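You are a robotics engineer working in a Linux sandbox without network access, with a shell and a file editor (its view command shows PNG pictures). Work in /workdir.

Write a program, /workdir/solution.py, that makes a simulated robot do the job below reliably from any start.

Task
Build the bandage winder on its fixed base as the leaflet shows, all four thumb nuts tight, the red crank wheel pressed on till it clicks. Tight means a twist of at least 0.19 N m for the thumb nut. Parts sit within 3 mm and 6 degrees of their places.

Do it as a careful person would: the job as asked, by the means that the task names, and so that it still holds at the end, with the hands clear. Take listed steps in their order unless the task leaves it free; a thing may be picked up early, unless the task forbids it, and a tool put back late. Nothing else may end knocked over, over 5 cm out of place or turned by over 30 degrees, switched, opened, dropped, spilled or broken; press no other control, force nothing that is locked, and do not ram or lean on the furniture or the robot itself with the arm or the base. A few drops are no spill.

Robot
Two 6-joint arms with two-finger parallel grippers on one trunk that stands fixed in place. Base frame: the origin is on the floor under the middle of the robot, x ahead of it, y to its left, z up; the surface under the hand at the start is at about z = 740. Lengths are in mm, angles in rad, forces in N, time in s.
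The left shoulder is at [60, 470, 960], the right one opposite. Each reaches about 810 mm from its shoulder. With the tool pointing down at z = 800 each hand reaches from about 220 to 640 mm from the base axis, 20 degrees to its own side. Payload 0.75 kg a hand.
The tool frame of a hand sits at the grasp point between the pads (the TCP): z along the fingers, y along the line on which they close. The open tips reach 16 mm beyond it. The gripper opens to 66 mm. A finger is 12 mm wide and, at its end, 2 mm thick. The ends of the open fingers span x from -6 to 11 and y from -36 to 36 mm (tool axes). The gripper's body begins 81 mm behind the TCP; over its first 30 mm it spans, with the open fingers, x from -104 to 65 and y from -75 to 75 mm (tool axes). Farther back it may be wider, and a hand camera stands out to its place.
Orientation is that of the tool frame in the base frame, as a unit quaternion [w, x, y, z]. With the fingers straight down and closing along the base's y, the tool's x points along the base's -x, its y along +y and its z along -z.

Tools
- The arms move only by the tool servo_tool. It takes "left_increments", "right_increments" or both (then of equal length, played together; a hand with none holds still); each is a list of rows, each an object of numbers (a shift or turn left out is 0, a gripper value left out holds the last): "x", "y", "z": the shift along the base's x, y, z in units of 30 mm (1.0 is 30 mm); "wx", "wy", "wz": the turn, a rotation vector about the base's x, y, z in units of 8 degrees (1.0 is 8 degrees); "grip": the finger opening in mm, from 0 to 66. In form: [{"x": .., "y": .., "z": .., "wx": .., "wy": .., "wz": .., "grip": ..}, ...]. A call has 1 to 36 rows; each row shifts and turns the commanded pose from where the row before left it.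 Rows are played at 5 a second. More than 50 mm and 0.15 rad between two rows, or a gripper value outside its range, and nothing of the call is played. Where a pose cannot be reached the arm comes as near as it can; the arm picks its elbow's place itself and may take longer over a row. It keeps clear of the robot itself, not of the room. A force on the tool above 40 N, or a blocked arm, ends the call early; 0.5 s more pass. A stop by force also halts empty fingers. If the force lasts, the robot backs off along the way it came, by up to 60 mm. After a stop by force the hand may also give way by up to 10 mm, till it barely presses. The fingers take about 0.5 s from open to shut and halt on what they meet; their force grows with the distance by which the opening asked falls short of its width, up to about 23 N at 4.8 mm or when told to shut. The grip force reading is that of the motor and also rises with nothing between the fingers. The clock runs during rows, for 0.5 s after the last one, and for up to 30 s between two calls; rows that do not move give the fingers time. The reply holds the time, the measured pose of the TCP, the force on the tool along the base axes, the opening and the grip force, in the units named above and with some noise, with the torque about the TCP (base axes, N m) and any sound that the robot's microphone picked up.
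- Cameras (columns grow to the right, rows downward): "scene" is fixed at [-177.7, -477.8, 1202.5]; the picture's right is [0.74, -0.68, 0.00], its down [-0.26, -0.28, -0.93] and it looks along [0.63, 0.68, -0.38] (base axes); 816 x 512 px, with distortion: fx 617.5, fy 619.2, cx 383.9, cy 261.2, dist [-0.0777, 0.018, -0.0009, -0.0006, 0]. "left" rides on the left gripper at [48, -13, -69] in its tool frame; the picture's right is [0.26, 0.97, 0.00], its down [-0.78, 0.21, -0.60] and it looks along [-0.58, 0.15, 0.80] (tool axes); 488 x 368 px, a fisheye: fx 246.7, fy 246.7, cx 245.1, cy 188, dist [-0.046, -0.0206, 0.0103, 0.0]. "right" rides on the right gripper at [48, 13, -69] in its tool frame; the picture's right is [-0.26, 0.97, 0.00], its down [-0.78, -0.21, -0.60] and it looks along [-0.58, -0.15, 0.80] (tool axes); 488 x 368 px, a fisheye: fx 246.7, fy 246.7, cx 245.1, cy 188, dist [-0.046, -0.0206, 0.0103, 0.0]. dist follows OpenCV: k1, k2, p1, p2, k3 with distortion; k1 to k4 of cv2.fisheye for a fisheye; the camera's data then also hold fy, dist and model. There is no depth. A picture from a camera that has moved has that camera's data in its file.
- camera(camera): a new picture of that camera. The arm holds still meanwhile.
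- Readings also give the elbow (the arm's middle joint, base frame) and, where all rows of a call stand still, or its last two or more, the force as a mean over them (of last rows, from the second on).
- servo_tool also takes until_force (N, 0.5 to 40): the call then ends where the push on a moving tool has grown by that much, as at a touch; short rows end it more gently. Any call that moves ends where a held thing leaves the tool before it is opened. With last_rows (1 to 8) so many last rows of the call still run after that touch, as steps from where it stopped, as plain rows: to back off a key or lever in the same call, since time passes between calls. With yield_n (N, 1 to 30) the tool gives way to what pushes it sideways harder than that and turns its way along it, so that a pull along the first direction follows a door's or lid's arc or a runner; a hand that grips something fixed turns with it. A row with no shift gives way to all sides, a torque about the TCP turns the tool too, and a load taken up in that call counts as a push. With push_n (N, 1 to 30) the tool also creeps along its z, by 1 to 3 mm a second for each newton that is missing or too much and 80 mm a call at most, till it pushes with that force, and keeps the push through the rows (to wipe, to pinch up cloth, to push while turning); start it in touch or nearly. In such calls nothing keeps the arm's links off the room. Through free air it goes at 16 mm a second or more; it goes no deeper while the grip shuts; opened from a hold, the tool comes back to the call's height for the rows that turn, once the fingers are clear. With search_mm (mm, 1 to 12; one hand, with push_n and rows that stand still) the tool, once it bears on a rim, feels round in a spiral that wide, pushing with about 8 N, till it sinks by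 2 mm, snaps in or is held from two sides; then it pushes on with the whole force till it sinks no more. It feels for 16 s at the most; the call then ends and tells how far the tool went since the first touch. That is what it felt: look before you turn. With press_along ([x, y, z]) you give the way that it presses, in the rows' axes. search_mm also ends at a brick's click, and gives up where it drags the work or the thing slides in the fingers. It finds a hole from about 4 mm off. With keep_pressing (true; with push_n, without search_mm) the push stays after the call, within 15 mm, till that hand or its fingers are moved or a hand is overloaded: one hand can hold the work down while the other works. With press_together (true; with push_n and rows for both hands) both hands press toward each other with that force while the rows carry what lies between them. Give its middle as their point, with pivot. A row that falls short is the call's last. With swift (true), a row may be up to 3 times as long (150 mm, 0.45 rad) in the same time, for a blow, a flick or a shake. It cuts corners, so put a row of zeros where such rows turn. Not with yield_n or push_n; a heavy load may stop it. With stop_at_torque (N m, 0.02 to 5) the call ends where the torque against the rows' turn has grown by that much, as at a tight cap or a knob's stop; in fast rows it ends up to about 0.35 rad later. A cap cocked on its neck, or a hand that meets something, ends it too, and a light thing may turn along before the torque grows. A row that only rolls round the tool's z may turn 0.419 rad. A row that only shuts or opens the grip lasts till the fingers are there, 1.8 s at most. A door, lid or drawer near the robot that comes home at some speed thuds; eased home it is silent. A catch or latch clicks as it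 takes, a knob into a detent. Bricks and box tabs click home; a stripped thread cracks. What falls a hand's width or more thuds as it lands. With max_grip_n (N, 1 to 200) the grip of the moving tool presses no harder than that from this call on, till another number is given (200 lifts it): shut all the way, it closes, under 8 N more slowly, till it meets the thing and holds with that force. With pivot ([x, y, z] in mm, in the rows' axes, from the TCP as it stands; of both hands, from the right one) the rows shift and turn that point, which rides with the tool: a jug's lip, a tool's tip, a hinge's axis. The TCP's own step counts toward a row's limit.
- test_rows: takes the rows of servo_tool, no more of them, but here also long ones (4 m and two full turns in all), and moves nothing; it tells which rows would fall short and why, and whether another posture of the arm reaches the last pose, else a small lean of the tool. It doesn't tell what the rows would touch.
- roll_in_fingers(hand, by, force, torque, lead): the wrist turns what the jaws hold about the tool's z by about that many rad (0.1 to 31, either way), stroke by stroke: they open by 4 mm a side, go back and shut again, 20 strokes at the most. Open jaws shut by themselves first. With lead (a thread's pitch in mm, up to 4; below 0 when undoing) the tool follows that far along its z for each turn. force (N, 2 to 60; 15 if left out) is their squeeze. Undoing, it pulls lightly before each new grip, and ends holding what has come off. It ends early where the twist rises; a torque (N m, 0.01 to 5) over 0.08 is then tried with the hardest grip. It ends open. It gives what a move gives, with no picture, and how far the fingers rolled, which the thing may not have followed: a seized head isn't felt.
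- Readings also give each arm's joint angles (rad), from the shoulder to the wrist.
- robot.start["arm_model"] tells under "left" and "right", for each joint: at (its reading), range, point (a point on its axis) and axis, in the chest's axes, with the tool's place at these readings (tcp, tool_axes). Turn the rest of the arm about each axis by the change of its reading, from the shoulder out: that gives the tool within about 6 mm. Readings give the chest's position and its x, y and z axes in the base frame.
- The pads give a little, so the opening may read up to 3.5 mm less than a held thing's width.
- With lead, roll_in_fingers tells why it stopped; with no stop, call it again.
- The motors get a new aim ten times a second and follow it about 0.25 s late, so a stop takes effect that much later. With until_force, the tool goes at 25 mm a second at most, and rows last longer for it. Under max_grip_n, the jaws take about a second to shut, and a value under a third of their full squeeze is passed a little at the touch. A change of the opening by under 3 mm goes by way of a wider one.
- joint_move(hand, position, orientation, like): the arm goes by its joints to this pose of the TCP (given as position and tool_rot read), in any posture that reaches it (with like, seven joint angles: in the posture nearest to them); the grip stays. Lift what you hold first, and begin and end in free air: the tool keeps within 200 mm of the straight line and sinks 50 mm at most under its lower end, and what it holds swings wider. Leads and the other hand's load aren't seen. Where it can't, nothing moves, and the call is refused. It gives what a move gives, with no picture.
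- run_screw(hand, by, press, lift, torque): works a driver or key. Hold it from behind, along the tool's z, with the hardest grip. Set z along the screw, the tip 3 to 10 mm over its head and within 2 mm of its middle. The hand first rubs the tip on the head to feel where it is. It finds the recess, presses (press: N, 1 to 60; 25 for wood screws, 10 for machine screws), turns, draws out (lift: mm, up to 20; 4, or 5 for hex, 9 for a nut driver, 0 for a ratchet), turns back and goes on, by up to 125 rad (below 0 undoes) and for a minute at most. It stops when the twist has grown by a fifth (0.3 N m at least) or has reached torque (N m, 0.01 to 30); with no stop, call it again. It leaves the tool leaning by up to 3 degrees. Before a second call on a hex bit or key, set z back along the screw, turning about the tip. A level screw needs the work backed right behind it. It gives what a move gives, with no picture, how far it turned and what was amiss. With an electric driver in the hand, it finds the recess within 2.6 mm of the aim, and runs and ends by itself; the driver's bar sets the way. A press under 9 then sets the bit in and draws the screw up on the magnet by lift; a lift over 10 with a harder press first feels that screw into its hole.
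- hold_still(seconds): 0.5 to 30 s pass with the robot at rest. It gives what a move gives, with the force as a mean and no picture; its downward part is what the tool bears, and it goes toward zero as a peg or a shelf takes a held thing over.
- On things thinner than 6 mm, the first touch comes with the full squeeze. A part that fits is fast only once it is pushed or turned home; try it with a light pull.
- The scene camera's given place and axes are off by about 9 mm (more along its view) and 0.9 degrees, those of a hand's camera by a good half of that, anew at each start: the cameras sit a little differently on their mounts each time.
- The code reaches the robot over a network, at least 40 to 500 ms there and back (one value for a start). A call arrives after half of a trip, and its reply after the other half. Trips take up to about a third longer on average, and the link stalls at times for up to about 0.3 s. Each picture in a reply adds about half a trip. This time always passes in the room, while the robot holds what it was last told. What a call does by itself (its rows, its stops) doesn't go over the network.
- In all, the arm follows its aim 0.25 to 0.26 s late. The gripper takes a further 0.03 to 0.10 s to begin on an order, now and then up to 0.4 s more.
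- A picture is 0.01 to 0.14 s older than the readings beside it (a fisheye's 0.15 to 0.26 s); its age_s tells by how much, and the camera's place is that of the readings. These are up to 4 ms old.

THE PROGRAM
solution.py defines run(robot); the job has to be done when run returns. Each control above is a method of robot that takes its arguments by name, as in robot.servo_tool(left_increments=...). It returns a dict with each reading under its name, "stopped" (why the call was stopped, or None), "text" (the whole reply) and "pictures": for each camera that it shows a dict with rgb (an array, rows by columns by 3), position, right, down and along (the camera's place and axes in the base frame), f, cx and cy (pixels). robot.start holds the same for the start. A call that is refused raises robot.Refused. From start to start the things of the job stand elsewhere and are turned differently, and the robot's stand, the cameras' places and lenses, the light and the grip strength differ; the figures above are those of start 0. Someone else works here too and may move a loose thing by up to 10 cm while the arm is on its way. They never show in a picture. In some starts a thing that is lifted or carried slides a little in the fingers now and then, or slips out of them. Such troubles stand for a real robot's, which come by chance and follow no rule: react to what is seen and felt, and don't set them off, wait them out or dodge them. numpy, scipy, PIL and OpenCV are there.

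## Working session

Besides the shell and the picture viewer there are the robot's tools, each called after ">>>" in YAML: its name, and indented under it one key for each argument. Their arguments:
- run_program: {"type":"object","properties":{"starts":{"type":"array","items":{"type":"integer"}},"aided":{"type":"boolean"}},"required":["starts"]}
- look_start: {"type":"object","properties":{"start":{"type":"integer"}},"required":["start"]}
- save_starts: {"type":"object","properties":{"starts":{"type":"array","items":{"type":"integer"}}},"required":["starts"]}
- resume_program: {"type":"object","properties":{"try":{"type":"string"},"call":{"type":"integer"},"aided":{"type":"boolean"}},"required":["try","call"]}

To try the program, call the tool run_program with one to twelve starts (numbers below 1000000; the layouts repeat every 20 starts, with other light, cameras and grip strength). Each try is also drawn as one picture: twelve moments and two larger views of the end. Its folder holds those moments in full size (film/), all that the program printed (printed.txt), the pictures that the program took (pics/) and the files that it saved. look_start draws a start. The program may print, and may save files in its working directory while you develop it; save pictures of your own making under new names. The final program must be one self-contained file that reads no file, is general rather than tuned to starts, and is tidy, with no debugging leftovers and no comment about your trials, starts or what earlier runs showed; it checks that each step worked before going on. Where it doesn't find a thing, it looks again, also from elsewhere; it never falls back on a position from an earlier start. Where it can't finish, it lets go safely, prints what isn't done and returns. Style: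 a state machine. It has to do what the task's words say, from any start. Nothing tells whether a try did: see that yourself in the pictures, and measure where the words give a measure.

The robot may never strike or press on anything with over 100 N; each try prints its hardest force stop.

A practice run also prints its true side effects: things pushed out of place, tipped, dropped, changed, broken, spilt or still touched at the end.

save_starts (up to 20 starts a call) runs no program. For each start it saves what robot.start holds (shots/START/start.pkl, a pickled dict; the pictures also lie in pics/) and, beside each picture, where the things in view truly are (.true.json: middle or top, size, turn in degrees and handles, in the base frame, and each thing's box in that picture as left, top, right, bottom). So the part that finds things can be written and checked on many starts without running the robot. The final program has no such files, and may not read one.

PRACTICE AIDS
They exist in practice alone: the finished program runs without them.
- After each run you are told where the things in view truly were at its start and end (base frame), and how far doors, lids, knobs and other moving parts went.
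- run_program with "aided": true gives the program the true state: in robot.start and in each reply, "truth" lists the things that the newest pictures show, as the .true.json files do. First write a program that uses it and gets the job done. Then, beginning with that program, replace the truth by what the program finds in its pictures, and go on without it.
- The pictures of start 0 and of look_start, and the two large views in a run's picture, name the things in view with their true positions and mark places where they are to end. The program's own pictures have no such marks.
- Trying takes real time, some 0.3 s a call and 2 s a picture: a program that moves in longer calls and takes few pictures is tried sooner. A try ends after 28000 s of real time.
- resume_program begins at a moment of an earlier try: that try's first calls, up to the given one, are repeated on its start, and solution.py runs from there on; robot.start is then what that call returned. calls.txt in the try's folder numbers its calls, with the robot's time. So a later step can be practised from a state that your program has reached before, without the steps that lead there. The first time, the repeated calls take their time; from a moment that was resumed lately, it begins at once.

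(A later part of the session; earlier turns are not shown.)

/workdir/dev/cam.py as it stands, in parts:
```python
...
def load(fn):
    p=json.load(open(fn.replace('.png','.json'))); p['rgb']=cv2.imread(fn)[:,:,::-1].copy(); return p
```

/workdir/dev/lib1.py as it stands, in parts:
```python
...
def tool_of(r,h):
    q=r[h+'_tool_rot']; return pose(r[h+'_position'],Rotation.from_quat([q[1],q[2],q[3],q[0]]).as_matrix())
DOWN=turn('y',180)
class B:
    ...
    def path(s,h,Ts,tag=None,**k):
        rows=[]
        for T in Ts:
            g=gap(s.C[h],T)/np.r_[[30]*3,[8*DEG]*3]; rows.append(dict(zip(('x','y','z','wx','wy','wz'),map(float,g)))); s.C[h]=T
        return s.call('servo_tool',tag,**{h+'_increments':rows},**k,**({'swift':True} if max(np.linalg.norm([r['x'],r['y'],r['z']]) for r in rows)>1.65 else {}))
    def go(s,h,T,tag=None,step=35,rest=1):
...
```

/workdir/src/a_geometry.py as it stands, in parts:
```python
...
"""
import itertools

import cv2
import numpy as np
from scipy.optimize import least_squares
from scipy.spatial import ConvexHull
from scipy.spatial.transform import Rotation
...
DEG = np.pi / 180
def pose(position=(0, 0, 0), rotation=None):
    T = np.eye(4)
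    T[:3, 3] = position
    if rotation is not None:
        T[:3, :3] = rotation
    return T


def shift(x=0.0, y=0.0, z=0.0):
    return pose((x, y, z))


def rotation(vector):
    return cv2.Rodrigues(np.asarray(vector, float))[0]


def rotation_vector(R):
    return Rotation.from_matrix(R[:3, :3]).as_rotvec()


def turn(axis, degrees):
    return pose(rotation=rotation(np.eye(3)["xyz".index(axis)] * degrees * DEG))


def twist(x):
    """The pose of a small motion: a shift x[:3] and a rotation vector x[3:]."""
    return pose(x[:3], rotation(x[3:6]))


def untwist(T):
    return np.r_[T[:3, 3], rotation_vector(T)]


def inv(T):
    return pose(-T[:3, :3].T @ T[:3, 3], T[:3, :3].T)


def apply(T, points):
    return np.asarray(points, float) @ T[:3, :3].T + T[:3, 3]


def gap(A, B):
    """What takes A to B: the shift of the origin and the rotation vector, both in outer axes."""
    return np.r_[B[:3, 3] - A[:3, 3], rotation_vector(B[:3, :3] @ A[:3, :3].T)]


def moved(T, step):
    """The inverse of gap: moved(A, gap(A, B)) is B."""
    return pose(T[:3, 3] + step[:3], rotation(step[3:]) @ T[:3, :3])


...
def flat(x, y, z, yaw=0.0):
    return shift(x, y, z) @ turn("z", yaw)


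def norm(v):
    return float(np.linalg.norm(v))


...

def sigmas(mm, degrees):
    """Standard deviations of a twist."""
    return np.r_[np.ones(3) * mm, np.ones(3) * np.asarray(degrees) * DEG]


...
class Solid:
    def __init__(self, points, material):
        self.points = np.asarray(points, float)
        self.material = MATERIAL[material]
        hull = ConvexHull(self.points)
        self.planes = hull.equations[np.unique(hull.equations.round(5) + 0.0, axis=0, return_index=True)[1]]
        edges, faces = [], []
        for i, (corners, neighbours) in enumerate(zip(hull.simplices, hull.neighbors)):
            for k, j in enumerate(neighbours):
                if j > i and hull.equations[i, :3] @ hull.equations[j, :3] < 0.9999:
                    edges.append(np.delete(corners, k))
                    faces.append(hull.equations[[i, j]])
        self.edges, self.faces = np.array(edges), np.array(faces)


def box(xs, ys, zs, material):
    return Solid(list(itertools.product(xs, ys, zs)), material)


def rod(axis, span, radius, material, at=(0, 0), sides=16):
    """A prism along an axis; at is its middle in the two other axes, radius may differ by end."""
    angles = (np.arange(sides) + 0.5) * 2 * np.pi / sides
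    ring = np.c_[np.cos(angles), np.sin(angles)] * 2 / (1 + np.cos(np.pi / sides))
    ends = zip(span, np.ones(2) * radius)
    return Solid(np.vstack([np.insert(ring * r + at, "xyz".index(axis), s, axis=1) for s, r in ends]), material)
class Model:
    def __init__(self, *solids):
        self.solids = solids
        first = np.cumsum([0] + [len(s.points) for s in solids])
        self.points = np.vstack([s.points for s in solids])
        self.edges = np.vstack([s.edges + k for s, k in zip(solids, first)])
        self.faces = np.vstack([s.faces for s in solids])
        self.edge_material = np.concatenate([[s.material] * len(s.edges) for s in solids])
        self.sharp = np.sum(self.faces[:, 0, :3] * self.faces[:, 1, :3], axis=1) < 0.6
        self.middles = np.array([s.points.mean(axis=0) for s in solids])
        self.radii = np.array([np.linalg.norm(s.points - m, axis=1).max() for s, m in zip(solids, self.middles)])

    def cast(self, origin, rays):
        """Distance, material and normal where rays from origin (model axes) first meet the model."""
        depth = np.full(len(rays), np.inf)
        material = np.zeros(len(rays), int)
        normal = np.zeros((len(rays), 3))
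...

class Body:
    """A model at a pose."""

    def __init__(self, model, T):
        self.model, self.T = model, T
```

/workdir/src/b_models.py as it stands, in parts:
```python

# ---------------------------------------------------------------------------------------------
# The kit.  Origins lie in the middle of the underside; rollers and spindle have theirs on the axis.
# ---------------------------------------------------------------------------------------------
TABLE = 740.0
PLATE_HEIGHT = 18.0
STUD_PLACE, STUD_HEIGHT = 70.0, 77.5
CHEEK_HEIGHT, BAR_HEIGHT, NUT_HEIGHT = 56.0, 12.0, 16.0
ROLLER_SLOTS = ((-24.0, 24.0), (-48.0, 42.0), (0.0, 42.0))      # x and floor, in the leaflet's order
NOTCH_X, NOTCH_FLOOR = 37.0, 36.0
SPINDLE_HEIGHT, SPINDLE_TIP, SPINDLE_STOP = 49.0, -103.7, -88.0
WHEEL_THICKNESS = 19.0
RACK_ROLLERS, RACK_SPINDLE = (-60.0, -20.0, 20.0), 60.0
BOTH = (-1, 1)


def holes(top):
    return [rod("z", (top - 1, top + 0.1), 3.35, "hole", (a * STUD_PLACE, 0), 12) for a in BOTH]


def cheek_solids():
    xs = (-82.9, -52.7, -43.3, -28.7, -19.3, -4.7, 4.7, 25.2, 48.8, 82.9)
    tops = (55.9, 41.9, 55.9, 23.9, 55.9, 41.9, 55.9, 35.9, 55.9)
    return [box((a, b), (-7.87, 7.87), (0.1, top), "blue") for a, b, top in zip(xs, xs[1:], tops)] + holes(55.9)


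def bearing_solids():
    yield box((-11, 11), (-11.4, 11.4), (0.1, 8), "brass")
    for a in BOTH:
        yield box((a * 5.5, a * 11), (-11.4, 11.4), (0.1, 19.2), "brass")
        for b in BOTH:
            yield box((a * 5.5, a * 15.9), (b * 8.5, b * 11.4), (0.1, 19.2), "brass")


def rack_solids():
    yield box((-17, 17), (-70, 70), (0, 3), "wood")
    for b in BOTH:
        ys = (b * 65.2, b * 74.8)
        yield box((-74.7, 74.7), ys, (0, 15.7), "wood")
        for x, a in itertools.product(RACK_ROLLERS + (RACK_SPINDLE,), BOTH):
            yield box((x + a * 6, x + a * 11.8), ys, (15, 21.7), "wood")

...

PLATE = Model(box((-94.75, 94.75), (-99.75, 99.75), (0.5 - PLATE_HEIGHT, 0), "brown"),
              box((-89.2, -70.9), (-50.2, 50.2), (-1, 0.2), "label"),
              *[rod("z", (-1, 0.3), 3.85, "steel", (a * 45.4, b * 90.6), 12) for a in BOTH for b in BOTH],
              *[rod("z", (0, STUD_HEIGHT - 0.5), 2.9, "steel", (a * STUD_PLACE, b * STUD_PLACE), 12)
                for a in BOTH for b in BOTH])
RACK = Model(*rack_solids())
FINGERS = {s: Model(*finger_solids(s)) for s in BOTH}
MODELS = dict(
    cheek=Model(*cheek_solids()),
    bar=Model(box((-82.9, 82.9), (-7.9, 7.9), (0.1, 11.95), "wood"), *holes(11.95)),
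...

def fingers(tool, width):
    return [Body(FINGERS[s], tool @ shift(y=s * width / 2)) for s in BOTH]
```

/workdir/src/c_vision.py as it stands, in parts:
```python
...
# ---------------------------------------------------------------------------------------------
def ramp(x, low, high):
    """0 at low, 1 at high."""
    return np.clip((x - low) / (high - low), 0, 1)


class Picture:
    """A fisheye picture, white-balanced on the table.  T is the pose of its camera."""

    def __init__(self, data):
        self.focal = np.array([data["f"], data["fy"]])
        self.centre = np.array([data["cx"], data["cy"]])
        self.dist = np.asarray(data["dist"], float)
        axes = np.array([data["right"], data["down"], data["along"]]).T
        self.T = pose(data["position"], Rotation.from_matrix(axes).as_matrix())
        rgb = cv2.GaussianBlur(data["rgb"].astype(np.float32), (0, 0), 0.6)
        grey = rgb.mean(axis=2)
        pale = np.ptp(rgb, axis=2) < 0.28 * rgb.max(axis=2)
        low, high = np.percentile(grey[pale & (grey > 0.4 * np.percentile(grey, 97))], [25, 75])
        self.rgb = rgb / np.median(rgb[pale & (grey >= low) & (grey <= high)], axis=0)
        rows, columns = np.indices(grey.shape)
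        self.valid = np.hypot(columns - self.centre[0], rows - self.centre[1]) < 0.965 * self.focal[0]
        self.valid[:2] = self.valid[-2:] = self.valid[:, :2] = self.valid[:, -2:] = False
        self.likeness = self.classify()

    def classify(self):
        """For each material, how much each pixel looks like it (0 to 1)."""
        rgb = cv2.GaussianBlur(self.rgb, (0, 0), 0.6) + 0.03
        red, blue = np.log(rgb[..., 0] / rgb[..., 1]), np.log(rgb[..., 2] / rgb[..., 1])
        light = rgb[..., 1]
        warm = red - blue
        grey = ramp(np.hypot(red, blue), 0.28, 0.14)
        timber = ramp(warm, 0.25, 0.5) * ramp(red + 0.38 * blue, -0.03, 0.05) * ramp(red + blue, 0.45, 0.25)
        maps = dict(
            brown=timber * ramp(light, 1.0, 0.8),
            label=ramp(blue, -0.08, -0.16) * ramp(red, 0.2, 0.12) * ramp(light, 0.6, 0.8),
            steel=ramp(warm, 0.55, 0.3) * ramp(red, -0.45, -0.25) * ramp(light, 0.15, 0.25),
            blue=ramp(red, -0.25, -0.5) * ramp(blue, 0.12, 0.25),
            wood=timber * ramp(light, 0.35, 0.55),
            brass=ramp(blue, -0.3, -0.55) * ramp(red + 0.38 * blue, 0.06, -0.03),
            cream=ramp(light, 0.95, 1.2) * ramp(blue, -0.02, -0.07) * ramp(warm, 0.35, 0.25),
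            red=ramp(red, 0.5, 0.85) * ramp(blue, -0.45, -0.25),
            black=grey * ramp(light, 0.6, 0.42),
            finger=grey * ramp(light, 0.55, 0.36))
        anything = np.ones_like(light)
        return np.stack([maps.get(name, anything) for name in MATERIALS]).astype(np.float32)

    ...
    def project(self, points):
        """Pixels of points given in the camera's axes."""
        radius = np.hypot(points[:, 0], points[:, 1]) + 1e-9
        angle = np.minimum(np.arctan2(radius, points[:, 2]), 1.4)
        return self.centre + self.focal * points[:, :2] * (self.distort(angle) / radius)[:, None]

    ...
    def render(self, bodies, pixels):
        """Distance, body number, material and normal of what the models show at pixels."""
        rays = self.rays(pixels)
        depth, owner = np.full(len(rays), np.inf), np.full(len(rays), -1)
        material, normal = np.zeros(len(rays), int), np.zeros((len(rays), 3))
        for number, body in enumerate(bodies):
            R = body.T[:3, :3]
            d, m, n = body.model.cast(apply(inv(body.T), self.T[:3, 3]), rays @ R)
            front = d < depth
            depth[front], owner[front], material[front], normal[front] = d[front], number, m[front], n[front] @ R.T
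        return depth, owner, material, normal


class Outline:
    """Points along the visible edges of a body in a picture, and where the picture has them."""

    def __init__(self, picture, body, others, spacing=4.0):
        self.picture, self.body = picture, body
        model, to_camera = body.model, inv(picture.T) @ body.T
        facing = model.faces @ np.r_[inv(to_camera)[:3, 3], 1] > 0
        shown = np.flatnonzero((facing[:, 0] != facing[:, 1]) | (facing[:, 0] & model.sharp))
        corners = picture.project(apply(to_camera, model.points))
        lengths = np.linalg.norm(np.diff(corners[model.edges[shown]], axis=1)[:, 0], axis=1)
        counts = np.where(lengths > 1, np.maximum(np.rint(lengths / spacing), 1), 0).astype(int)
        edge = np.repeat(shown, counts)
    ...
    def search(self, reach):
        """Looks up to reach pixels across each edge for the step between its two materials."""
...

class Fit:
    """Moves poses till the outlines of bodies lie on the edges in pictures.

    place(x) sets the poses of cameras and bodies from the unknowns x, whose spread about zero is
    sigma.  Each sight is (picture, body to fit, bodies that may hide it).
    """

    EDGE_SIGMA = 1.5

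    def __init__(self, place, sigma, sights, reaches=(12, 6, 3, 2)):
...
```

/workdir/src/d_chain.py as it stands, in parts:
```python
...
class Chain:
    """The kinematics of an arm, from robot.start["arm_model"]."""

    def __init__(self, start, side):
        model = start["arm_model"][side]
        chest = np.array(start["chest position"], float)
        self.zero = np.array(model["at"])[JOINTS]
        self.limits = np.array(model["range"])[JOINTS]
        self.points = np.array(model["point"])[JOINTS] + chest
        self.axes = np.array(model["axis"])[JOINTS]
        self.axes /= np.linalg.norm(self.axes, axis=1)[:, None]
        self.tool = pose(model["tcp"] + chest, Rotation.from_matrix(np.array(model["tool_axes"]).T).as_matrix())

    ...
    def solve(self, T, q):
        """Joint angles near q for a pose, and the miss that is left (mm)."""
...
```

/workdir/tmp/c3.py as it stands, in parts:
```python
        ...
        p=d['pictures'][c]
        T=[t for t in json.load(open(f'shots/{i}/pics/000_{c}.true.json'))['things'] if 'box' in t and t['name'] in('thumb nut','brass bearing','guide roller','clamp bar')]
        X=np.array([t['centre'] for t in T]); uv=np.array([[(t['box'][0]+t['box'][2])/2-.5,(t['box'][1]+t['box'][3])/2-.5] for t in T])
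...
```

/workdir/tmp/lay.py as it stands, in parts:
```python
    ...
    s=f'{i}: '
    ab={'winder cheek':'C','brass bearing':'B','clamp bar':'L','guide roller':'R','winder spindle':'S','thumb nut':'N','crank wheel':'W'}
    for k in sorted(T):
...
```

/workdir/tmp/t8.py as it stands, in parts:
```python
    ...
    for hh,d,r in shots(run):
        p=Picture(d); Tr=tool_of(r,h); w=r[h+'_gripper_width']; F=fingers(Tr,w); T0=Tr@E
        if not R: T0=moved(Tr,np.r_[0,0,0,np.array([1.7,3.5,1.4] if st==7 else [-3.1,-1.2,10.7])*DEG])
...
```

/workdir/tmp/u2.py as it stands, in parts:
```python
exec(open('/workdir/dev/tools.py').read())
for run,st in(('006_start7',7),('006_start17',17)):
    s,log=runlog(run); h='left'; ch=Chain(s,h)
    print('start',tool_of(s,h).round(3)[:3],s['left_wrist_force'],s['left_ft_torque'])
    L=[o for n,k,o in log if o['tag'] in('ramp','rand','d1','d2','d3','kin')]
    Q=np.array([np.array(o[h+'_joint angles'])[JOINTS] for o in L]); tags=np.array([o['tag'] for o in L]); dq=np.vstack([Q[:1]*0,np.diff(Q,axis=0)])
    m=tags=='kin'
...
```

```bash
cd /workdir && cp -r src src_old && python - <<'E'
import re
s=open('src/a_geometry.py').read()
s=s.replace("import itertools\n\nimport cv2\nimport numpy as np\nfrom scipy.optimize import least_squares\n","import itertools\n\nimport cv2\nimport numpy as np\n")
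s=s.replace('''def turn(axis, degrees):
    return pose(rotation=rotation(np.eye(3)["xyz".index(axis)] * degrees * DEG))
''','''def spin(axis, angles):
    """The turn about an axis by an angle in rad, or one turn for each of many angles."""
    i, j = (("xyz".index(axis) + k) % 3 for k in (1, 2))
    T = np.tile(np.eye(4), np.shape(angles) + (1, 1))
    T[..., i, i] = T[..., j, j] = np.cos(angles)
    T[..., j, i], T[..., i, j] = np.sin(angles), -np.sin(angles)
    return T


def turn(axis, degrees):
    return spin(axis, np.asarray(degrees) * DEG)
''')
s=s.replace('''def untwist(T):
    return np.r_[T[:3, 3], rotation_vector(T)]


def inv(T):
    return pose(-T[:3, :3].T @ T[:3, 3], T[:3, :3].T)


def apply(T, points):
    return np.asarray(points, float) @ T[:3, :3].T + T[:3, 3]
''','''def adjoint(T):
    """Takes a twist in the frame T to the outer frame."""
    R, (x, y, z) = T[:3, :3], T[:3, 3]
    return np.block([[R, np.array([[0, -z, y], [z, 0, -x], [-y, x, 0]]) @ R], [np.zeros((3, 3)), R]])


def inv(T):
    return np.linalg.inv(T)


def apply(T, points):
    """Points moved by a pose, or by each of many poses."""
    return np.asarray(points, float) @ np.swapaxes(T[..., :3, :3], -1, -2) + (T[:3, 3] if T.ndim == 2 else T[:, None, :3, 3])
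''')
s=s.replace('''def sigmas(mm, degrees):
    """Standard deviations of a twist."""
    return np.r_[np.ones(3) * mm, np.ones(3) * np.asarray(degrees) * DEG]
''','''def ramp(x, low, high):
    """0 at low, 1 at high."""
    return np.clip((x - low) / (high - low), 0, 1)


def sigmas(mm, degrees):
    """Standard deviations of a twist."""
    return np.r_[np.ones(3) * mm, np.ones(3) * np.asarray(degrees) * DEG]


def on_table(mm, degrees):
    return sigmas((mm, mm, 0), (0, 0, degrees))


DOWN = turn("y", 180)       # the tool pointing down, its camera toward the robot
''')
s=s.replace('''        self.edges, self.faces = np.array(edges), np.array(faces)

''','''        self.edges, self.faces = np.array(edges), np.array(faces)
        self.triangles = self.points[hull.simplices]

    def skin(self, spacing):
        """Points all over the surface."""
        points = [self.points]
        for corners in self.triangles:
            n = int(np.linalg.norm(corners - np.roll(corners, 1, axis=0), axis=1).max() / spacing) + 1
            points.append(np.array([(i, j, n - i - j) for i in range(n + 1) for j in range(n + 1 - i)]) @ corners / n)
        return np.vstack(points)

''')
s=s.replace('''        self.radii = np.array([np.linalg.norm(s.points - m, axis=1).max() for s, m in zip(solids, self.middles)])
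''','''        self.radii = np.array([np.linalg.norm(s.points - m, axis=1).max() for s, m in zip(solids, self.middles)])
        self.middle = (self.points.min(axis=0) + self.points.max(axis=0)) / 2
        self.radius = np.linalg.norm(self.points - self.middle, axis=1).max()
        skin = np.vstack([s.skin(7) for s in solids])
        self.skin = skin[np.unique(np.rint(skin / 6), axis=0, return_index=True)[1]]
''')
s=s[:s.index('class Body:')]+'''# ---------------------------------------------------------------------------------------------
# What is believed of all poses: a Kalman filter over a tree of frames
# ---------------------------------------------------------------------------------------------
class Belief:
    """Unknowns of unit scale with their covariance.  Each Frame owns six of them."""

    def __init__(self):
        self.x, self.P, self.stamp = np.zeros(0), np.zeros((0, 0)), 0

    def claim(self):
        count = len(self.x)
        self.x, self.P = np.pad(self.x, (0, 6)), np.pad(self.P, (0, 6))
        self.P[count:, count:] = np.eye(6)
        return slice(count, count + 6)

    def set(self, x):
        self.x = x
        self.stamp += 1

    def forget(self, slots, keep=0.0):
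        factor = np.ones(len(self.x))
        factor[slots] = keep
        self.P = self.P * np.outer(factor, factor) + np.diag(1 - factor ** 2)
        self.set(self.x * factor)

    def equate(self, a, b, sigma):
        """Learns that two frames are one and the same."""
        start = self.x
        for _ in range(3):
            about = adjoint(inv(shift(*a.T[:3, 3])))
            slopes = about @ (a.slopes() - b.slopes())
            gain = self.P @ slopes.T @ inv(slopes @ self.P @ slopes.T + np.diag(sigma ** 2))
            self.set(start + gain @ (gap(a.T, b.T) + slopes @ (self.x - start)))
        self.P = self.P - gain @ slopes @ self.P


class Frame:
    """A pose in a parent frame, uncertain by a twist; with a model, it is a body."""

    def __init__(self, belief, model=None):
        self.belief, self.model, self.slots = belief, model, belief.claim()
        self.put(None, np.eye(4))

    def put(self, parent, T, sigma=np.zeros(6), about=None):
        """Sets the pose anew.  The twist acts in the frame about, which is T if left out."""
        self.parent, self.sigma, self.about = parent, sigma, T if about is None else about
        self.rest, self.stamp = inv(self.about) @ T, None
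        self.belief.forget(self.slots)
        return self

    @property
    def offset(self):
        return self.belief.x[self.slots] * self.sigma

    @property
    def local(self):
        return self.about @ twist(self.offset) @ self.rest

    @property
    def T(self):
        if self.stamp != self.belief.stamp:
            self.stamp, self.kept = self.belief.stamp, self.parent.T @ self.local if self.parent else self.local
        return self.kept

    def own_slopes(self):
        return adjoint(self.T @ inv(self.rest))

    def slopes(self):
        """The twist of this frame, about the base frame's origin, for each unknown."""
        slopes = self.parent.slopes() if self.parent else np.zeros((6, len(self.belief.x)))
        slopes[:, self.slots] = self.own_slopes() * self.sigma
        return slopes

    def spread(self):
        """Standard deviations of the origin and of the turn."""
        slopes = adjoint(inv(shift(*self.T[:3, 3]))) @ self.slopes()
        return np.sqrt(np.abs(np.sum(slopes @ self.belief.P * slopes, axis=1)))
'''
open('src/a_geometry.py','w').write(s)

s=open('src/b_models.py').read()
s=s[:s.index('\n\ndef fingers(')]
s=s.replace('PLATE = Model(','PLATE = Model(').replace("RACK = Model(*rack_solids())\n","")
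s=s.replace('''MODELS = dict(
''','''GRIPPER = {side: Model(box((-22, 28), (-55, 55), (-111, -81), "finger"), box((-32, 32), (-34, 34), (-225, -111), "finger"),
                       box((44, 65), (s * 5, s * 25), (-90, -67), "finger"),
                       box((28, 50), (s * 9, s * 21), (-100, -84), "finger"),
                       box((-104, -32), (-24, 24), (-155, -100), "finger"))
           for side, s in (("left", -1), ("right", 1))}
MODELS = dict(
    plate=PLATE,
    rack=Model(*rack_solids()),
''')
open('src/b_models.py','w').write(s)

s=open('src/c_vision.py').read()
s=s.replace('''def ramp(x, low, high):
    """0 at low, 1 at high."""
    return np.clip((x - low) / (high - low), 0, 1)


''','')
s=s.replace('''    """A fisheye picture, white-balanced on the table.  T is the pose of its camera."""

    def __init__(self, data):
''','''    """A fisheye picture, white-balanced on the table.  camera is the Frame that it was taken from."""

    def __init__(self, data, camera):
        self.camera = camera
''')
s=s.replace('''        axes = np.array([data["right"], data["down"], data["along"]]).T
        self.T = pose(data["position"], Rotation.from_matrix(axes).as_matrix())
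''','')
s=s.replace('''    def classify(self):''','''    @property
    def T(self):
        return self.camera.T

    def classify(self):''')
s=s.replace('''            R = body.T[:3, :3]
            d, m, n''','''            R, to_middle = body.T[:3, :3], apply(body.T, body.model.middle) - self.T[:3, 3]
            if not np.any(to_middle @ to_middle - (rays @ to_middle) ** 2 < body.model.radius ** 2):
                continue
            d, m, n''')
s=s.replace('''        return depth, owner, material, normal

''','''        return depth, owner, material, normal

    def cover(self, bodies, margin):
        """The pixels that bodies take up, widened by margin pixels."""
        mask = np.zeros(self.valid.shape, np.uint8)
        for body in bodies:
            for solid in body.model.solids:
                ends = solid.points[solid.edges]
                points = apply(inv(self.T) @ body.T, np.vstack([solid.points, ends.mean(axis=1)]))
                if points[:, 2].max() > 0:
                    cv2.fillConvexPoly(mask, cv2.convexHull(np.rint(self.project(points)).astype(np.int32)), 1)
        return cv2.dilate(mask, disc(margin)) > 0

''')
s=s.replace('''class Picture:''','''def disc(radius):
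    return cv2.getStructuringElement(cv2.MORPH_ELLIPSE, (2 * radius + 1,) * 2)


class Picture:''')
s=s[:s.index('class Fit:')].rstrip()+'''

    def slopes(self):
        """How the misses change with a twist of the body in its own frame."""
        to_camera = inv(self.picture.T) @ self.body.T
        seen = apply(to_camera, self.points)
        pixels = self.picture.project(seen)
        by_shift = np.array([np.sum((self.picture.project(seen + 0.01 * axis) - pixels) * self.normals, axis=1)
                             for axis in to_camera[:3, :3].T]).T / 0.01
        return np.c_[by_shift, np.cross(self.points, by_shift)]

    def chain(self):
        """That twist for each unknown of the belief."""
        return adjoint(inv(self.body.T)) @ (self.body.slopes() - self.picture.camera.slopes())

    def doubt(self):
        """Pixels by which the edges may lie off where they are believed to be."""
        if not len(self.points):
            return 0.0
        slopes, chain = self.slopes(), self.chain()
        return float(np.sqrt(np.mean(np.sum(slopes @ (chain @ self.body.belief.P @ chain.T) * slopes, axis=1))))

    @property
    def hits(self):
        return int(np.sum((self.weight > 0.3) & (np.abs(self.misses()) < 1.2)))

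    @property
    def share(self):
        return self.hits / max(len(self.points), 1)


class Fit:
    """Changes the belief till the outlines of bodies lie on the edges in a picture.

    It has to be closed with keep() or undo().
    """

    EDGE_SIGMA = 1.5
    MODEL_SIGMA = sigmas(0.15, 0.1)

    def __init__(self, picture, bodies, hiding, widest=24):
        self.belief = belief = picture.camera.belief
        self.start, self.prior = belief.x, inv(belief.P)
        self.information = self.prior
        outlines = [Outline(picture, body, hiding) for body in bodies]
        reaches = {o.body: np.clip(3 * o.doubt(), 4, widest) for o in outlines if len(o.points) > 5}
        outlines = [o for o in outlines if o.body in reaches]
        while outlines:
            for outline in outlines:
                outline.search(round(reaches[outline.body]))
            chains = [outline.chain() for outline in outlines]
            for part in (2, 3, 5):
                self.step(outlines, chains, [max(reaches[o.body] / part, 0.5) for o in outlines])
            if max(reaches.values()) <= 2:
                break
            reaches = {body: max(0.6 * reach, 2) for body, reach in reaches.items()}
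            outlines = [Outline(picture, body, hiding) for body in reaches]
        self.outlines = {outline.body: outline for outline in outlines}
        self.hits = {body: 0 for body in bodies} | {o.body: o.hits for o in outlines}
        self.counts = {body: 0 for body in bodies} | {o.body: len(o.points) for o in outlines}
        self.shares = {body: self.hits[body] / max(self.counts[body], 1) for body in bodies}

    def step(self, outlines, chains, scales):
        self.information, pull = self.prior.copy(), self.prior @ (self.belief.x - self.start)
        for outline, chain, scale in zip(outlines, chains, scales):
            misses, slopes = outline.misses(), outline.slopes()
            weight = outline.weight / (1 + (misses / scale) ** 2) ** 2 / max(self.EDGE_SIGMA, scale) ** 2
            own = slopes.T @ (slopes * weight[:, None])
            trust = inv(np.eye(6) + own * self.MODEL_SIGMA ** 2)
            self.information += chain.T @ (trust @ own) @ chain
            pull += chain.T @ (trust @ (slopes.T @ (weight * misses)))
        self.belief.set(self.belief.x - np.linalg.solve(self.information, pull))

    def keep(self):
        P = inv(self.information)
        self.belief.P = (P + P.T) / 2

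    def undo(self):
        self.belief.set(self.start)
'''
open('src/c_vision.py','w').write(s)
E
cat > src/d_arm.py <<'E'


# ---------------------------------------------------------------------------------------------
# The arms
# ---------------------------------------------------------------------------------------------
JOINTS = [0, 1, 3, 4, 5, 6]     # the readings' third angle belongs to no joint
OPEN = 66.0


class Trouble(Exception):
    """A step did not work."""


class Chain:
    """The kinematics of an arm about its shoulder, with the lengths of robot.start["arm_model"]."""

    def __init__(self, start, side):
        model = start["arm_model"][side]
        at, self.limits = np.array(model["at"])[JOINTS], np.array(model["range"])[JOINTS]
        _, shoulder, elbow, _, wrist, _ = np.array(model["point"])[JOINTS]
        self.shoulder = shift(*shoulder + start["chest position"])
        self.upper, self.fore, self.hand = norm(elbow - shoulder), norm(wrist - elbow), norm(model["tcp"] - wrist)
        out, _, up = apply(spin("z", at[0]), elbow - shoulder)
        self.lean = np.arctan2(out, up) - at[1]

    def frames(self, q):
        """The frame after each joint, and the tool's; q may hold many postures."""
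        waist = spin("z", -q[..., 0])
        upper = waist @ spin("y", q[..., 1] + self.lean)
        fore = upper @ shift(z=self.upper) @ spin("y", q[..., 2] - self.lean - np.pi / 2)
        rolled = fore @ shift(x=self.fore) @ spin("x", -q[..., 3])
        bent = rolled @ spin("y", q[..., 4])
        tool = bent @ shift(x=self.hand) @ spin("x", -q[..., 5]) @ turn("y", 90)
        return waist, upper, fore, rolled, bent, tool

    def forward(self, q):
        return self.frames(q)[-1]

    def screws(self, q):
        """The tool's twist about the shoulder for each joint."""
        return np.array([sign * adjoint(T)[:, axis] for T, sign, axis
                         in zip(self.frames(q), (-1, 1, 1, -1, 1, -1), (5, 4, 4, 3, 4, 5))]).T

    def inverse(self, T, least_bend=0.0):
        """Joint angles for one or many poses; a wrist out of reach is drawn in."""
        x, y, z = np.moveaxis(T[..., :3, 3] - self.hand * T[..., :3, 2], -1, 0)
        cosine = (x * x + y * y + z * z - self.upper ** 2 - self.fore ** 2) / (2 * self.upper * self.fore)
        bend = np.arccos(np.clip(cosine, -1, np.cos(least_bend)))
        lean = np.arctan2(np.hypot(x, y), z) - np.arctan2(self.fore * np.sin(bend), self.upper + self.fore * np.cos(bend))
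        waist = -np.arctan2(y, x)
        R = spin("y", np.pi / 2 - lean - bend) @ spin("z", waist) @ T @ turn("y", -90)
        return np.stack([waist, lean - self.lean, bend + self.lean, -np.arctan2(R[..., 1, 0], -R[..., 2, 0]),
                         np.arccos(np.clip(R[..., 0, 0], -1, 1)), -np.arctan2(R[..., 0, 1], R[..., 0, 2])], axis=-1)


class Links(Frame):
    """The end of a chain whose joints each read wrong by an unknown angle."""

    def __init__(self, base, chain, sigma):
        super().__init__(base.belief)
        self.put(base, np.eye(4), sigma)
        self.chain, self.q = chain, np.zeros(6)

    @property
    def local(self):
        return self.chain.forward(self.q + self.offset)

    def own_slopes(self):
        return adjoint(self.parent.T) @ self.chain.screws(self.q + self.offset)


class Arm:
    """An arm that is steered by true poses of its hand.

    Friction lets each joint trail its command by up to BAND, so commands lead by that much.
    """

    BAND = np.array([3.0, 19.0, 7.0, 3.0, 3.0, 3.0]) / 1000
    SAG = np.array([0.0, 10.0, 10.0, 0.0, 0.0, 0.0]) / 1000 / 500
    LEAST_BEND = 0.4

    def __init__(self, robot, belief, side):
        self.robot, self.belief, self.side = robot, belief, side
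        self.chain = Chain(robot.start, side)
        self.base = Frame(belief).put(None, self.chain.shoulder, sigmas(7, 0.6))
        self.links = Links(self.base, self.chain, np.array([0.02, 0.03, 0.04, 0.04, 0.04, 0.08]))
        self.flange = Frame(belief).put(self.links, np.eye(4), sigmas(2.5, 0.7))
        self.hand = Frame(belief).put(self.flange, np.eye(4), sigmas(0.7, 0.15))
        self.camera = Frame(belief)
        self.fingers = [Frame(belief, FINGERS[s]) for s in BOTH]
        self.load, self.reply, self.last_view = None, robot.start, None
        self.read(robot.start)
        self.command, self.direction = self.q, np.zeros(6)
        self.mount_camera(robot.start["pictures"][side])

    def read(self, reply):
        w, x, y, z = reply[self.side + "_tool_rot"]
        self.reading = pose(reply[self.side + "_position"], Rotation.from_quat([x, y, z, w]).as_matrix())
        q, told = self.chain.inverse(inv(self.chain.shoulder) @ self.reading), np.array(reply[self.side + "_joint angles"])[JOINTS]
        self.links.q = q if np.abs(q - told).max() < 0.05 else told
        self.width, self.reply = reply[self.side + "_gripper_width"], reply
        self.force, self.torque = np.array(reply[self.side + "_wrist_force"]), np.array(reply[self.side + "_ft_torque"])
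        for finger, s in zip(self.fingers, BOTH):
            finger.put(self.hand, shift(y=s * self.width / 2))

    def mount_camera(self, data):
        """Finds how the camera sits on the hand from the fingers in its picture."""
        axes = Rotation.from_matrix(np.array([data["right"], data["down"], data["along"]]).T).as_matrix()
        self.camera.put(self.hand, inv(self.reading) @ pose(data["position"], axes), sigmas(5, 0.4))
        picture = Picture(data, self.camera)
        picture.valid[250:] = False
        Fit(picture, self.fingers, self.fingers)
        self.camera.put(self.hand, self.camera.local)

    def snap(self):
        """A picture.  The calibration's local error is forgotten as the posture changes."""
        if self.last_view is not None:
            self.belief.forget(self.hand.slots, 0.98 * np.exp(-norm(self.q - self.last_view) ** 2 / 0.25))
        self.last_view = self.q
        return Picture(self.robot.camera(camera=self.side)["pictures"][self.side], self.camera)

    @property
    def q(self):
        return self.links.q

    @property
    def T(self):
        return self.hand.T

    def poses(self, q):
        return self.base.T @ self.chain.forward(q + self.links.offset) @ self.flange.local @ self.hand.local

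    def joints(self, T):
        least_bend = self.LEAST_BEND - 0.1 + max(self.links.offset[2], 0)
        T = inv(self.base.T) @ T @ inv(self.flange.local @ self.hand.local)
        return self.chain.inverse(T, least_bend) - self.links.offset

    def strain(self, T):
        """How awkward poses are: 0 is easy, and infinite is out of reach."""
        q = self.joints(T)
        bend = q[..., 2] - self.chain.lean + min(self.links.offset[2], 0)
        room = np.minimum(q - self.chain.limits[:, 0], self.chain.limits[:, 1] - q).min(axis=-1)
        possible = (bend > self.LEAST_BEND) & (room > 0.1) & (q[..., 4] > 0.25) & (np.abs(q[..., 3]) < 1.7)
        strain = 2 * ramp(bend, 0.8, self.LEAST_BEND) ** 2 + ramp(q[..., 4], 0.6, 0.25) ** 2 + ramp(room, 0.3, 0.1)
        return np.where(possible, strain, np.inf)

    def slopes(self, point):
        """How a point that rides with the hand, and the hand's turn, change with each joint."""
        return adjoint(inv(shift(*point))) @ self.links.own_slopes()

    def send(self, commands, grip=None, **options):
        """Plays joint commands as rows; tells why it was stopped, if it was."""
        poses = self.chain.forward(np.vstack([self.command, commands]))
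        rows = []
        for a, b in zip(poses, poses[1:]):
            step = gap(a, b)
            parts = int(max(norm(step[:3]) / 49, norm(step[3:]) / 0.148)) + 1
            rows += [dict(zip(("x", "y", "z", "wx", "wy", "wz"), (step / parts / sigmas(30, 8)).tolist())) for _ in range(parts)]
        if grip is not None:
            rows[0]["grip"] = float(np.clip(grip, 0, OPEN))
        self.command = np.array(commands[-1])
        for first in range(0, len(rows), 36):
            self.read(self.robot.servo_tool(**{self.side + "_increments": rows[first:first + 36]}, **options))
            if self.reply["stopped"]:
                self.command = self.q
                return self.reply["stopped"]
        return None

    def lead(self, path):
        """The commands that take the joints along a path."""
        commands, last = [], self.q
        lag = np.clip(self.command - self.q, -self.BAND, self.BAND)
        for q in path:
            moving = np.abs(q - last) > 0.0006
            self.direction = np.where(moving, np.sign(q - last), self.direction)
            lag, last = np.where(moving, self.direction * self.BAND, lag), np.where(moving, q, last)
            commands.append(last + lag)
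        return commands

    def follow(self, path, rest=2, grip=None):
        """Moves through free air along joint angles."""
        before, commands = self.q, self.lead(path)
        stopped = self.send(commands + commands[-1:] * rest, grip)
        if stopped:
            raise Trouble(f"the {self.side} arm was stopped: {stopped}")
        driven = np.abs(np.vstack([path]) - before).max(axis=0) > 0.0006
        went = driven & ((np.abs(self.q - before) > 0.002) | (np.abs(np.vstack([path]) - before).max(axis=0) > 0.03))
        lag = np.clip(self.command - self.q, -self.BAND, self.BAND)
        self.command = self.q + np.where(went, self.direction * self.BAND, lag)

    def line(self, T, step=20.0):
        """Joint angles along the straight way to a pose, easing in and out."""
        way = gap(self.T, T)
        count = int(1.5 * max(norm(way[:3]) / step, norm(way[3:]) / (0.005 * step))) + 1
        return self.joints(np.array([moved(self.T, way * share) for share in easing(count)]))

    def arc(self, start, end, step=40.0):
        """Joint angles that run evenly from one posture to another, easing in and out."""
        poses = self.chain.forward(np.linspace(start, end, 6))
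        steps = np.array([gap(a, b) for a, b in zip(poses, poses[1:])])
        count = 7.5 * max(np.linalg.norm(steps[:, :3], axis=1).max() / step, np.linalg.norm(steps[:, 3:], axis=1).max() / 0.14)
        return start + easing(int(count) + 1)[:, None] * (end - start)

    def settle(self, T, tolerance, point=(0, 0, 0), tries=5):
        """Corrects the hand's pose by the readings; point (tool axes) is what has to be exact."""
        for _ in range(tries):
            miss = gap(self.T @ shift(*point), T @ shift(*point)) / tolerance
            if np.abs(miss).max() < 1:
                return True
            slopes = self.slopes(apply(self.T, point)) / tolerance[:, None]
            step = np.linalg.solve(slopes, miss)
            reversal = np.abs(np.sign(step) * self.BAND - (self.command - self.q))
            step = np.linalg.solve(slopes.T @ slopes + np.diag((reversal / 0.0004) ** 2), slopes.T @ miss) \
                if abs(miss[2]) < 1 else step
            self.follow([self.q + step], rest=1)
        return False

    def grip(self, opening, **options):
        self.send([self.command] * 2, opening, **options)


def easing(count):
    shares = np.arange(1, count + 1) / count
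    return shares ** 2 * (3 - 2 * shares)
E
git mv 2>/dev/null; mv src/d_chain.py src_old/d_chain.py
cat > dev/tools.py <<'E'
import glob,json,pickle,sys,os,time
for f in sorted(glob.glob('/workdir/src/*.py')): exec(compile(open(f).read(),f,'exec'))
np.set_printoptions(precision=2,suppress=True,linewidth=170)
def runlog(run):
    f=open(glob.glob(f'/workdir/runs/{run}/log.pkl')[0],'rb'); out=[]
    while True:
        try: out.append(pickle.load(f))
        except Exception: break
    return out
def show(p,outlines=(),sc=2,crop=None,pts=(),gamma=.7):
    im=(np.clip(p.rgb/1.7,0,1)**gamma*255).astype(np.uint8)[:,:,::-1]
    x0,y0,x1,y1=crop or (0,0,im.shape[1],im.shape[0])
    im=cv2.warpAffine(np.ascontiguousarray(im),np.array([[sc,0,-x0*sc],[0,sc,-y0*sc]],float),(int((x1-x0)*sc),int((y1-y0)*sc)),flags=cv2.INTER_CUBIC)
    for o in outlines:
        px=p.project(apply(inv(p.T)@o.body.T,o.points)); m=o.misses()
        for q,w,e in zip(px,o.weight,m):
            c=(0,255,0) if w>.3 and abs(e)<1.2 else (0,0,255) if w>.3 else (255,0,255)
            cv2.circle(im,tuple(int(v) for v in np.rint((q-(x0,y0))*sc*16)),12,c,-1,cv2.LINE_AA,4)
    for q in pts: cv2.drawMarker(im,tuple(int(v) for v in np.rint((np.array(q)-(x0,y0))*sc)),(0,255,255),cv2.MARKER_CROSS,8)
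    return im
def sheet(ims,cols,fn='/workdir/tmp/a.png',labels=None):
    h=max(i.shape[0] for i in ims); w=max(i.shape[1] for i in ims)
    ims=[cv2.copyMakeBorder(i,0,h-i.shape[0],0,w-i.shape[1],0) for i in ims]
    for k,i in enumerate(ims): cv2.putText(i,str(labels[k] if labels else k),(3,16),0,0.5,(0,255,255),1)
    while len(ims)%cols: ims.append(np.zeros_like(ims[0]))
    cv2.imwrite(fn,np.vstack([np.hstack(ims[j:j+cols]) for j in range(0,len(ims),cols)]))
KIND={'winder cheek':'cheek','brass bearing':'bearing','clamp bar':'bar','guide roller':'roller','winder spindle':'spindle','thumb nut':'nut','crank wheel':'wheel','notched rest':'rack'}
def truth_things(i):
    T={}
    for c in('scene','left','right'):
        for t in json.load(open(f'/workdir/shots/{i%20}/pics/000_{c}.true.json'))['things']: T[(t['name'],tuple(t['centre']))]=t
    return list(T.values())
def truth_pose(t):
    k=KIND.get(t['name'])
    if not k: return None
    x,y,z=t['centre']
    return k,(flat(x,y,z,t['yaw'])@shift(y=10*(k=='spindle')) if k in('roller','spindle') else flat(x,y,z-t['size'][2]/2,t['yaw']+(0 if k=='wheel' else 90)))
BASES={i:(490,120) for i in range(20)}; BASES.update({0:(440,170),3:(440,70),4:(490,70),10:(440,70),16:(440,70),18:(440,70),19:(440,70)})
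def start_of(i): return pickle.load(open(f'/workdir/shots/{i}/start.pkl','rb'))
def gd(A,B): g=gap(A,B); g[3:]/=DEG; return g
E
cat > tmp/u3.py <<'E'
exec(open('/workdir/dev/tools.py').read())
class R: pass
for i in range(0,20,3):
    r=R(); r.start=start_of(i); b=Belief()
    for side in('left','right'):
        t=time.time(); a=Arm(r,b,side); told=np.array(r.start[side+'_joint angles'])[JOINTS]
        print(i,side,(a.q-told)*1000,gd(a.T,a.reading).round(2),a.camera.local[:3,3],round(time.time()-t,2),round(a.chain.lean,4),round(a.chain.upper,1),round(a.chain.hand,1))
q=np.array([.5,.3,1.2,.4,1,-.7]); T=a.poses(q); print(a.joints(T)-q)
a.links.q=q; b.stamp+=1; print(np.abs(a.slopes(T[:3,3])-np.array([gap(T,a.poses(q+d))/1e-6 for d in np.eye(6)*1e-6]).T).max())
print({k:len(m.skin) for k,m in {**MODELS,**GRIPPER,**FINGERS}.items()})
for i in range(20):
    th=truth_things(i); oth=[t for t in th if t['name'] not in KIND]; kit=[t for t in th if t['name'] in KIND]
    near=sorted((round(np.hypot(*np.subtract(o['centre'],k['centre'])[:2])),o['name'],k['name'],o['centre'],o['size']) for o in oth for k in kit)[:1]
    print(i,len(kit),near,[(t['name'],t['centre']) for t in oth if 'leaf' in t['name'] or 'instr' in t['name']])
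E
python tmp/u3.py
```

```text
0 left [ 0.8  -0.34  0.3  -0.98 -0.22  0.63] [ 0.  0.  0. -0. -0.  0.] [ 45.95  -8.5  -64.45] 0.35 0.1962 305.9 199.7
0 right [0. 0. 0. 0. 0. 0.] [189.15 583.49 -75.73  -1.16  -0.12   0.59] [ 45.13  12.9  -59.58] 0.32 -1.0001 305.8 199.7
3 left [ 0.21  0.   -1.08 -1.01 -0.06  1.26] [ 0.  0. -0.  0.  0. -0.] [ 52.55 -16.86 -73.2 ] 0.47 0.1961 305.9 199.7
3 right [0. 0. 0. 0. 0. 0.] [152.7  574.94 -56.42  -1.33   0.02   0.12] [ 44.21  10.74 -70.98] 0.37 -0.7044 305.8 199.7
6 left [-1.11  1.37 -0.94  1.2   0.45  0.87] [-0.  0.  0.  0.  0. -0.] [ 51.21  -7.62 -69.66] 0.33 0.1958 305.9 199.7
6 right [0. 0. 0. 0. 0. 0.] [124.3  575.65 -30.4   -1.25  -0.01   0.05] [ 49.7   14.84 -68.51] 0.31 -0.6757 305.9 199.8
9 left [-0.87 -0.26  1.54  0.   -0.89  1.13] [ 0.  0.  0. -0. -0.  0.] [ 48.27 -14.31 -73.79] 0.33 0.1959 305.9 199.7
9 right [0. 0. 0. 0. 0. 0.] [109.25 543.78 -31.28  -1.15  -0.14   0.28] [ 46.58   8.57 -65.01] 0.3 -0.3967 305.9 199.7
12 left [ 0.58  0.15  0.43 -1.03 -1.72  0.64] [-0.  0.  0.  0.  0. -0.] [ 54.08 -12.63 -75.97] 0.33 0.1958 305.8 199.7
12 right [0. 0. 0. 0. 0. 0.] [151.59 571.45 -56.12  -1.26   0.04   0.  ] [ 48.17   9.35 -72.42] 0.43 -0.6934 305.8 199.7
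15 left [-0.06 -0.6   0.93  0.11 -1.91  0.61] [-0.  0.  0. -0. -0.  0.] [ 52.98 -12.05 -70.66] 0.32 0.196 305.8 199.7
15 right [0. 0. 0. 0. 0. 0.] [151.53 576.3  -41.36  -1.63  -0.09   0.12] [ 47.81   9.66 -62.1 ] 0.34 -0.932 305.8 199.7
18 left [-0.59 -2.11  3.37 -0.52 -2.68  1.41] [ 0. -0.  0.  0.  0. -0.] [ 47.06 -10.95 -64.05] 0.34 0.196 305.9 199.7
18 right [0. 0. 0. 0. 0. 0.] [111.77 569.55 -25.07  -1.24  -0.03   0.  ] [ 45.8   12.36 -65.78] 0.33 -0.5684 305.8 199.7
[ 0. -0.  0. -0. -0.  0.]
0.00018325462741586307
{'plate': 2730, 'rack': 574, 'cheek': 682, 'bar': 204, 'bearing': 122, 'nut': 74, 'roller': 199, 'spindle': 257, 'wheel': 223, 'left': 1702, 'right': 1702, -1: 406, 1: 406}
0 15 [(107, 'round face mask', 'thumb nut', [425.0, -335.0, 767.0], [58.0, 58.0, 54.0])] []
1 15 [(113, 'solution cup', 'thumb nut', [380.0, -385.0, 758.0], [47.0, 47.0, 37.0])] []
2 16 [] []
3 16 [] []
4 15 [(65, 'solution cup', 'thumb nut', [380.0, -435.0, 758.0], [47.0, 47.0, 37.0])] []
5 15 [(157, 'solution cup', 'clamp bar', [380.0, -385.0, 758.0], [47.0, 47.0, 37.0])] []
6 16 [] []
7 15 [(158, 'solution cup', 'clamp bar', [380.0, -385.0, 758.0], [47.0, 47.0, 37.0])] []
8 16 [] []
9 16 [] []
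10 16 [] []
11 16 [] []
12 16 [] []
13 15 [(126, 'solution cup', 'thumb nut', [380.0, -385.0, 758.0], [47.0, 47.0, 37.0])] []
14 16 [] []
15 16 [] []
16 16 [] []
17 16 [] []
18 16 [] []
19 16 [] []
```

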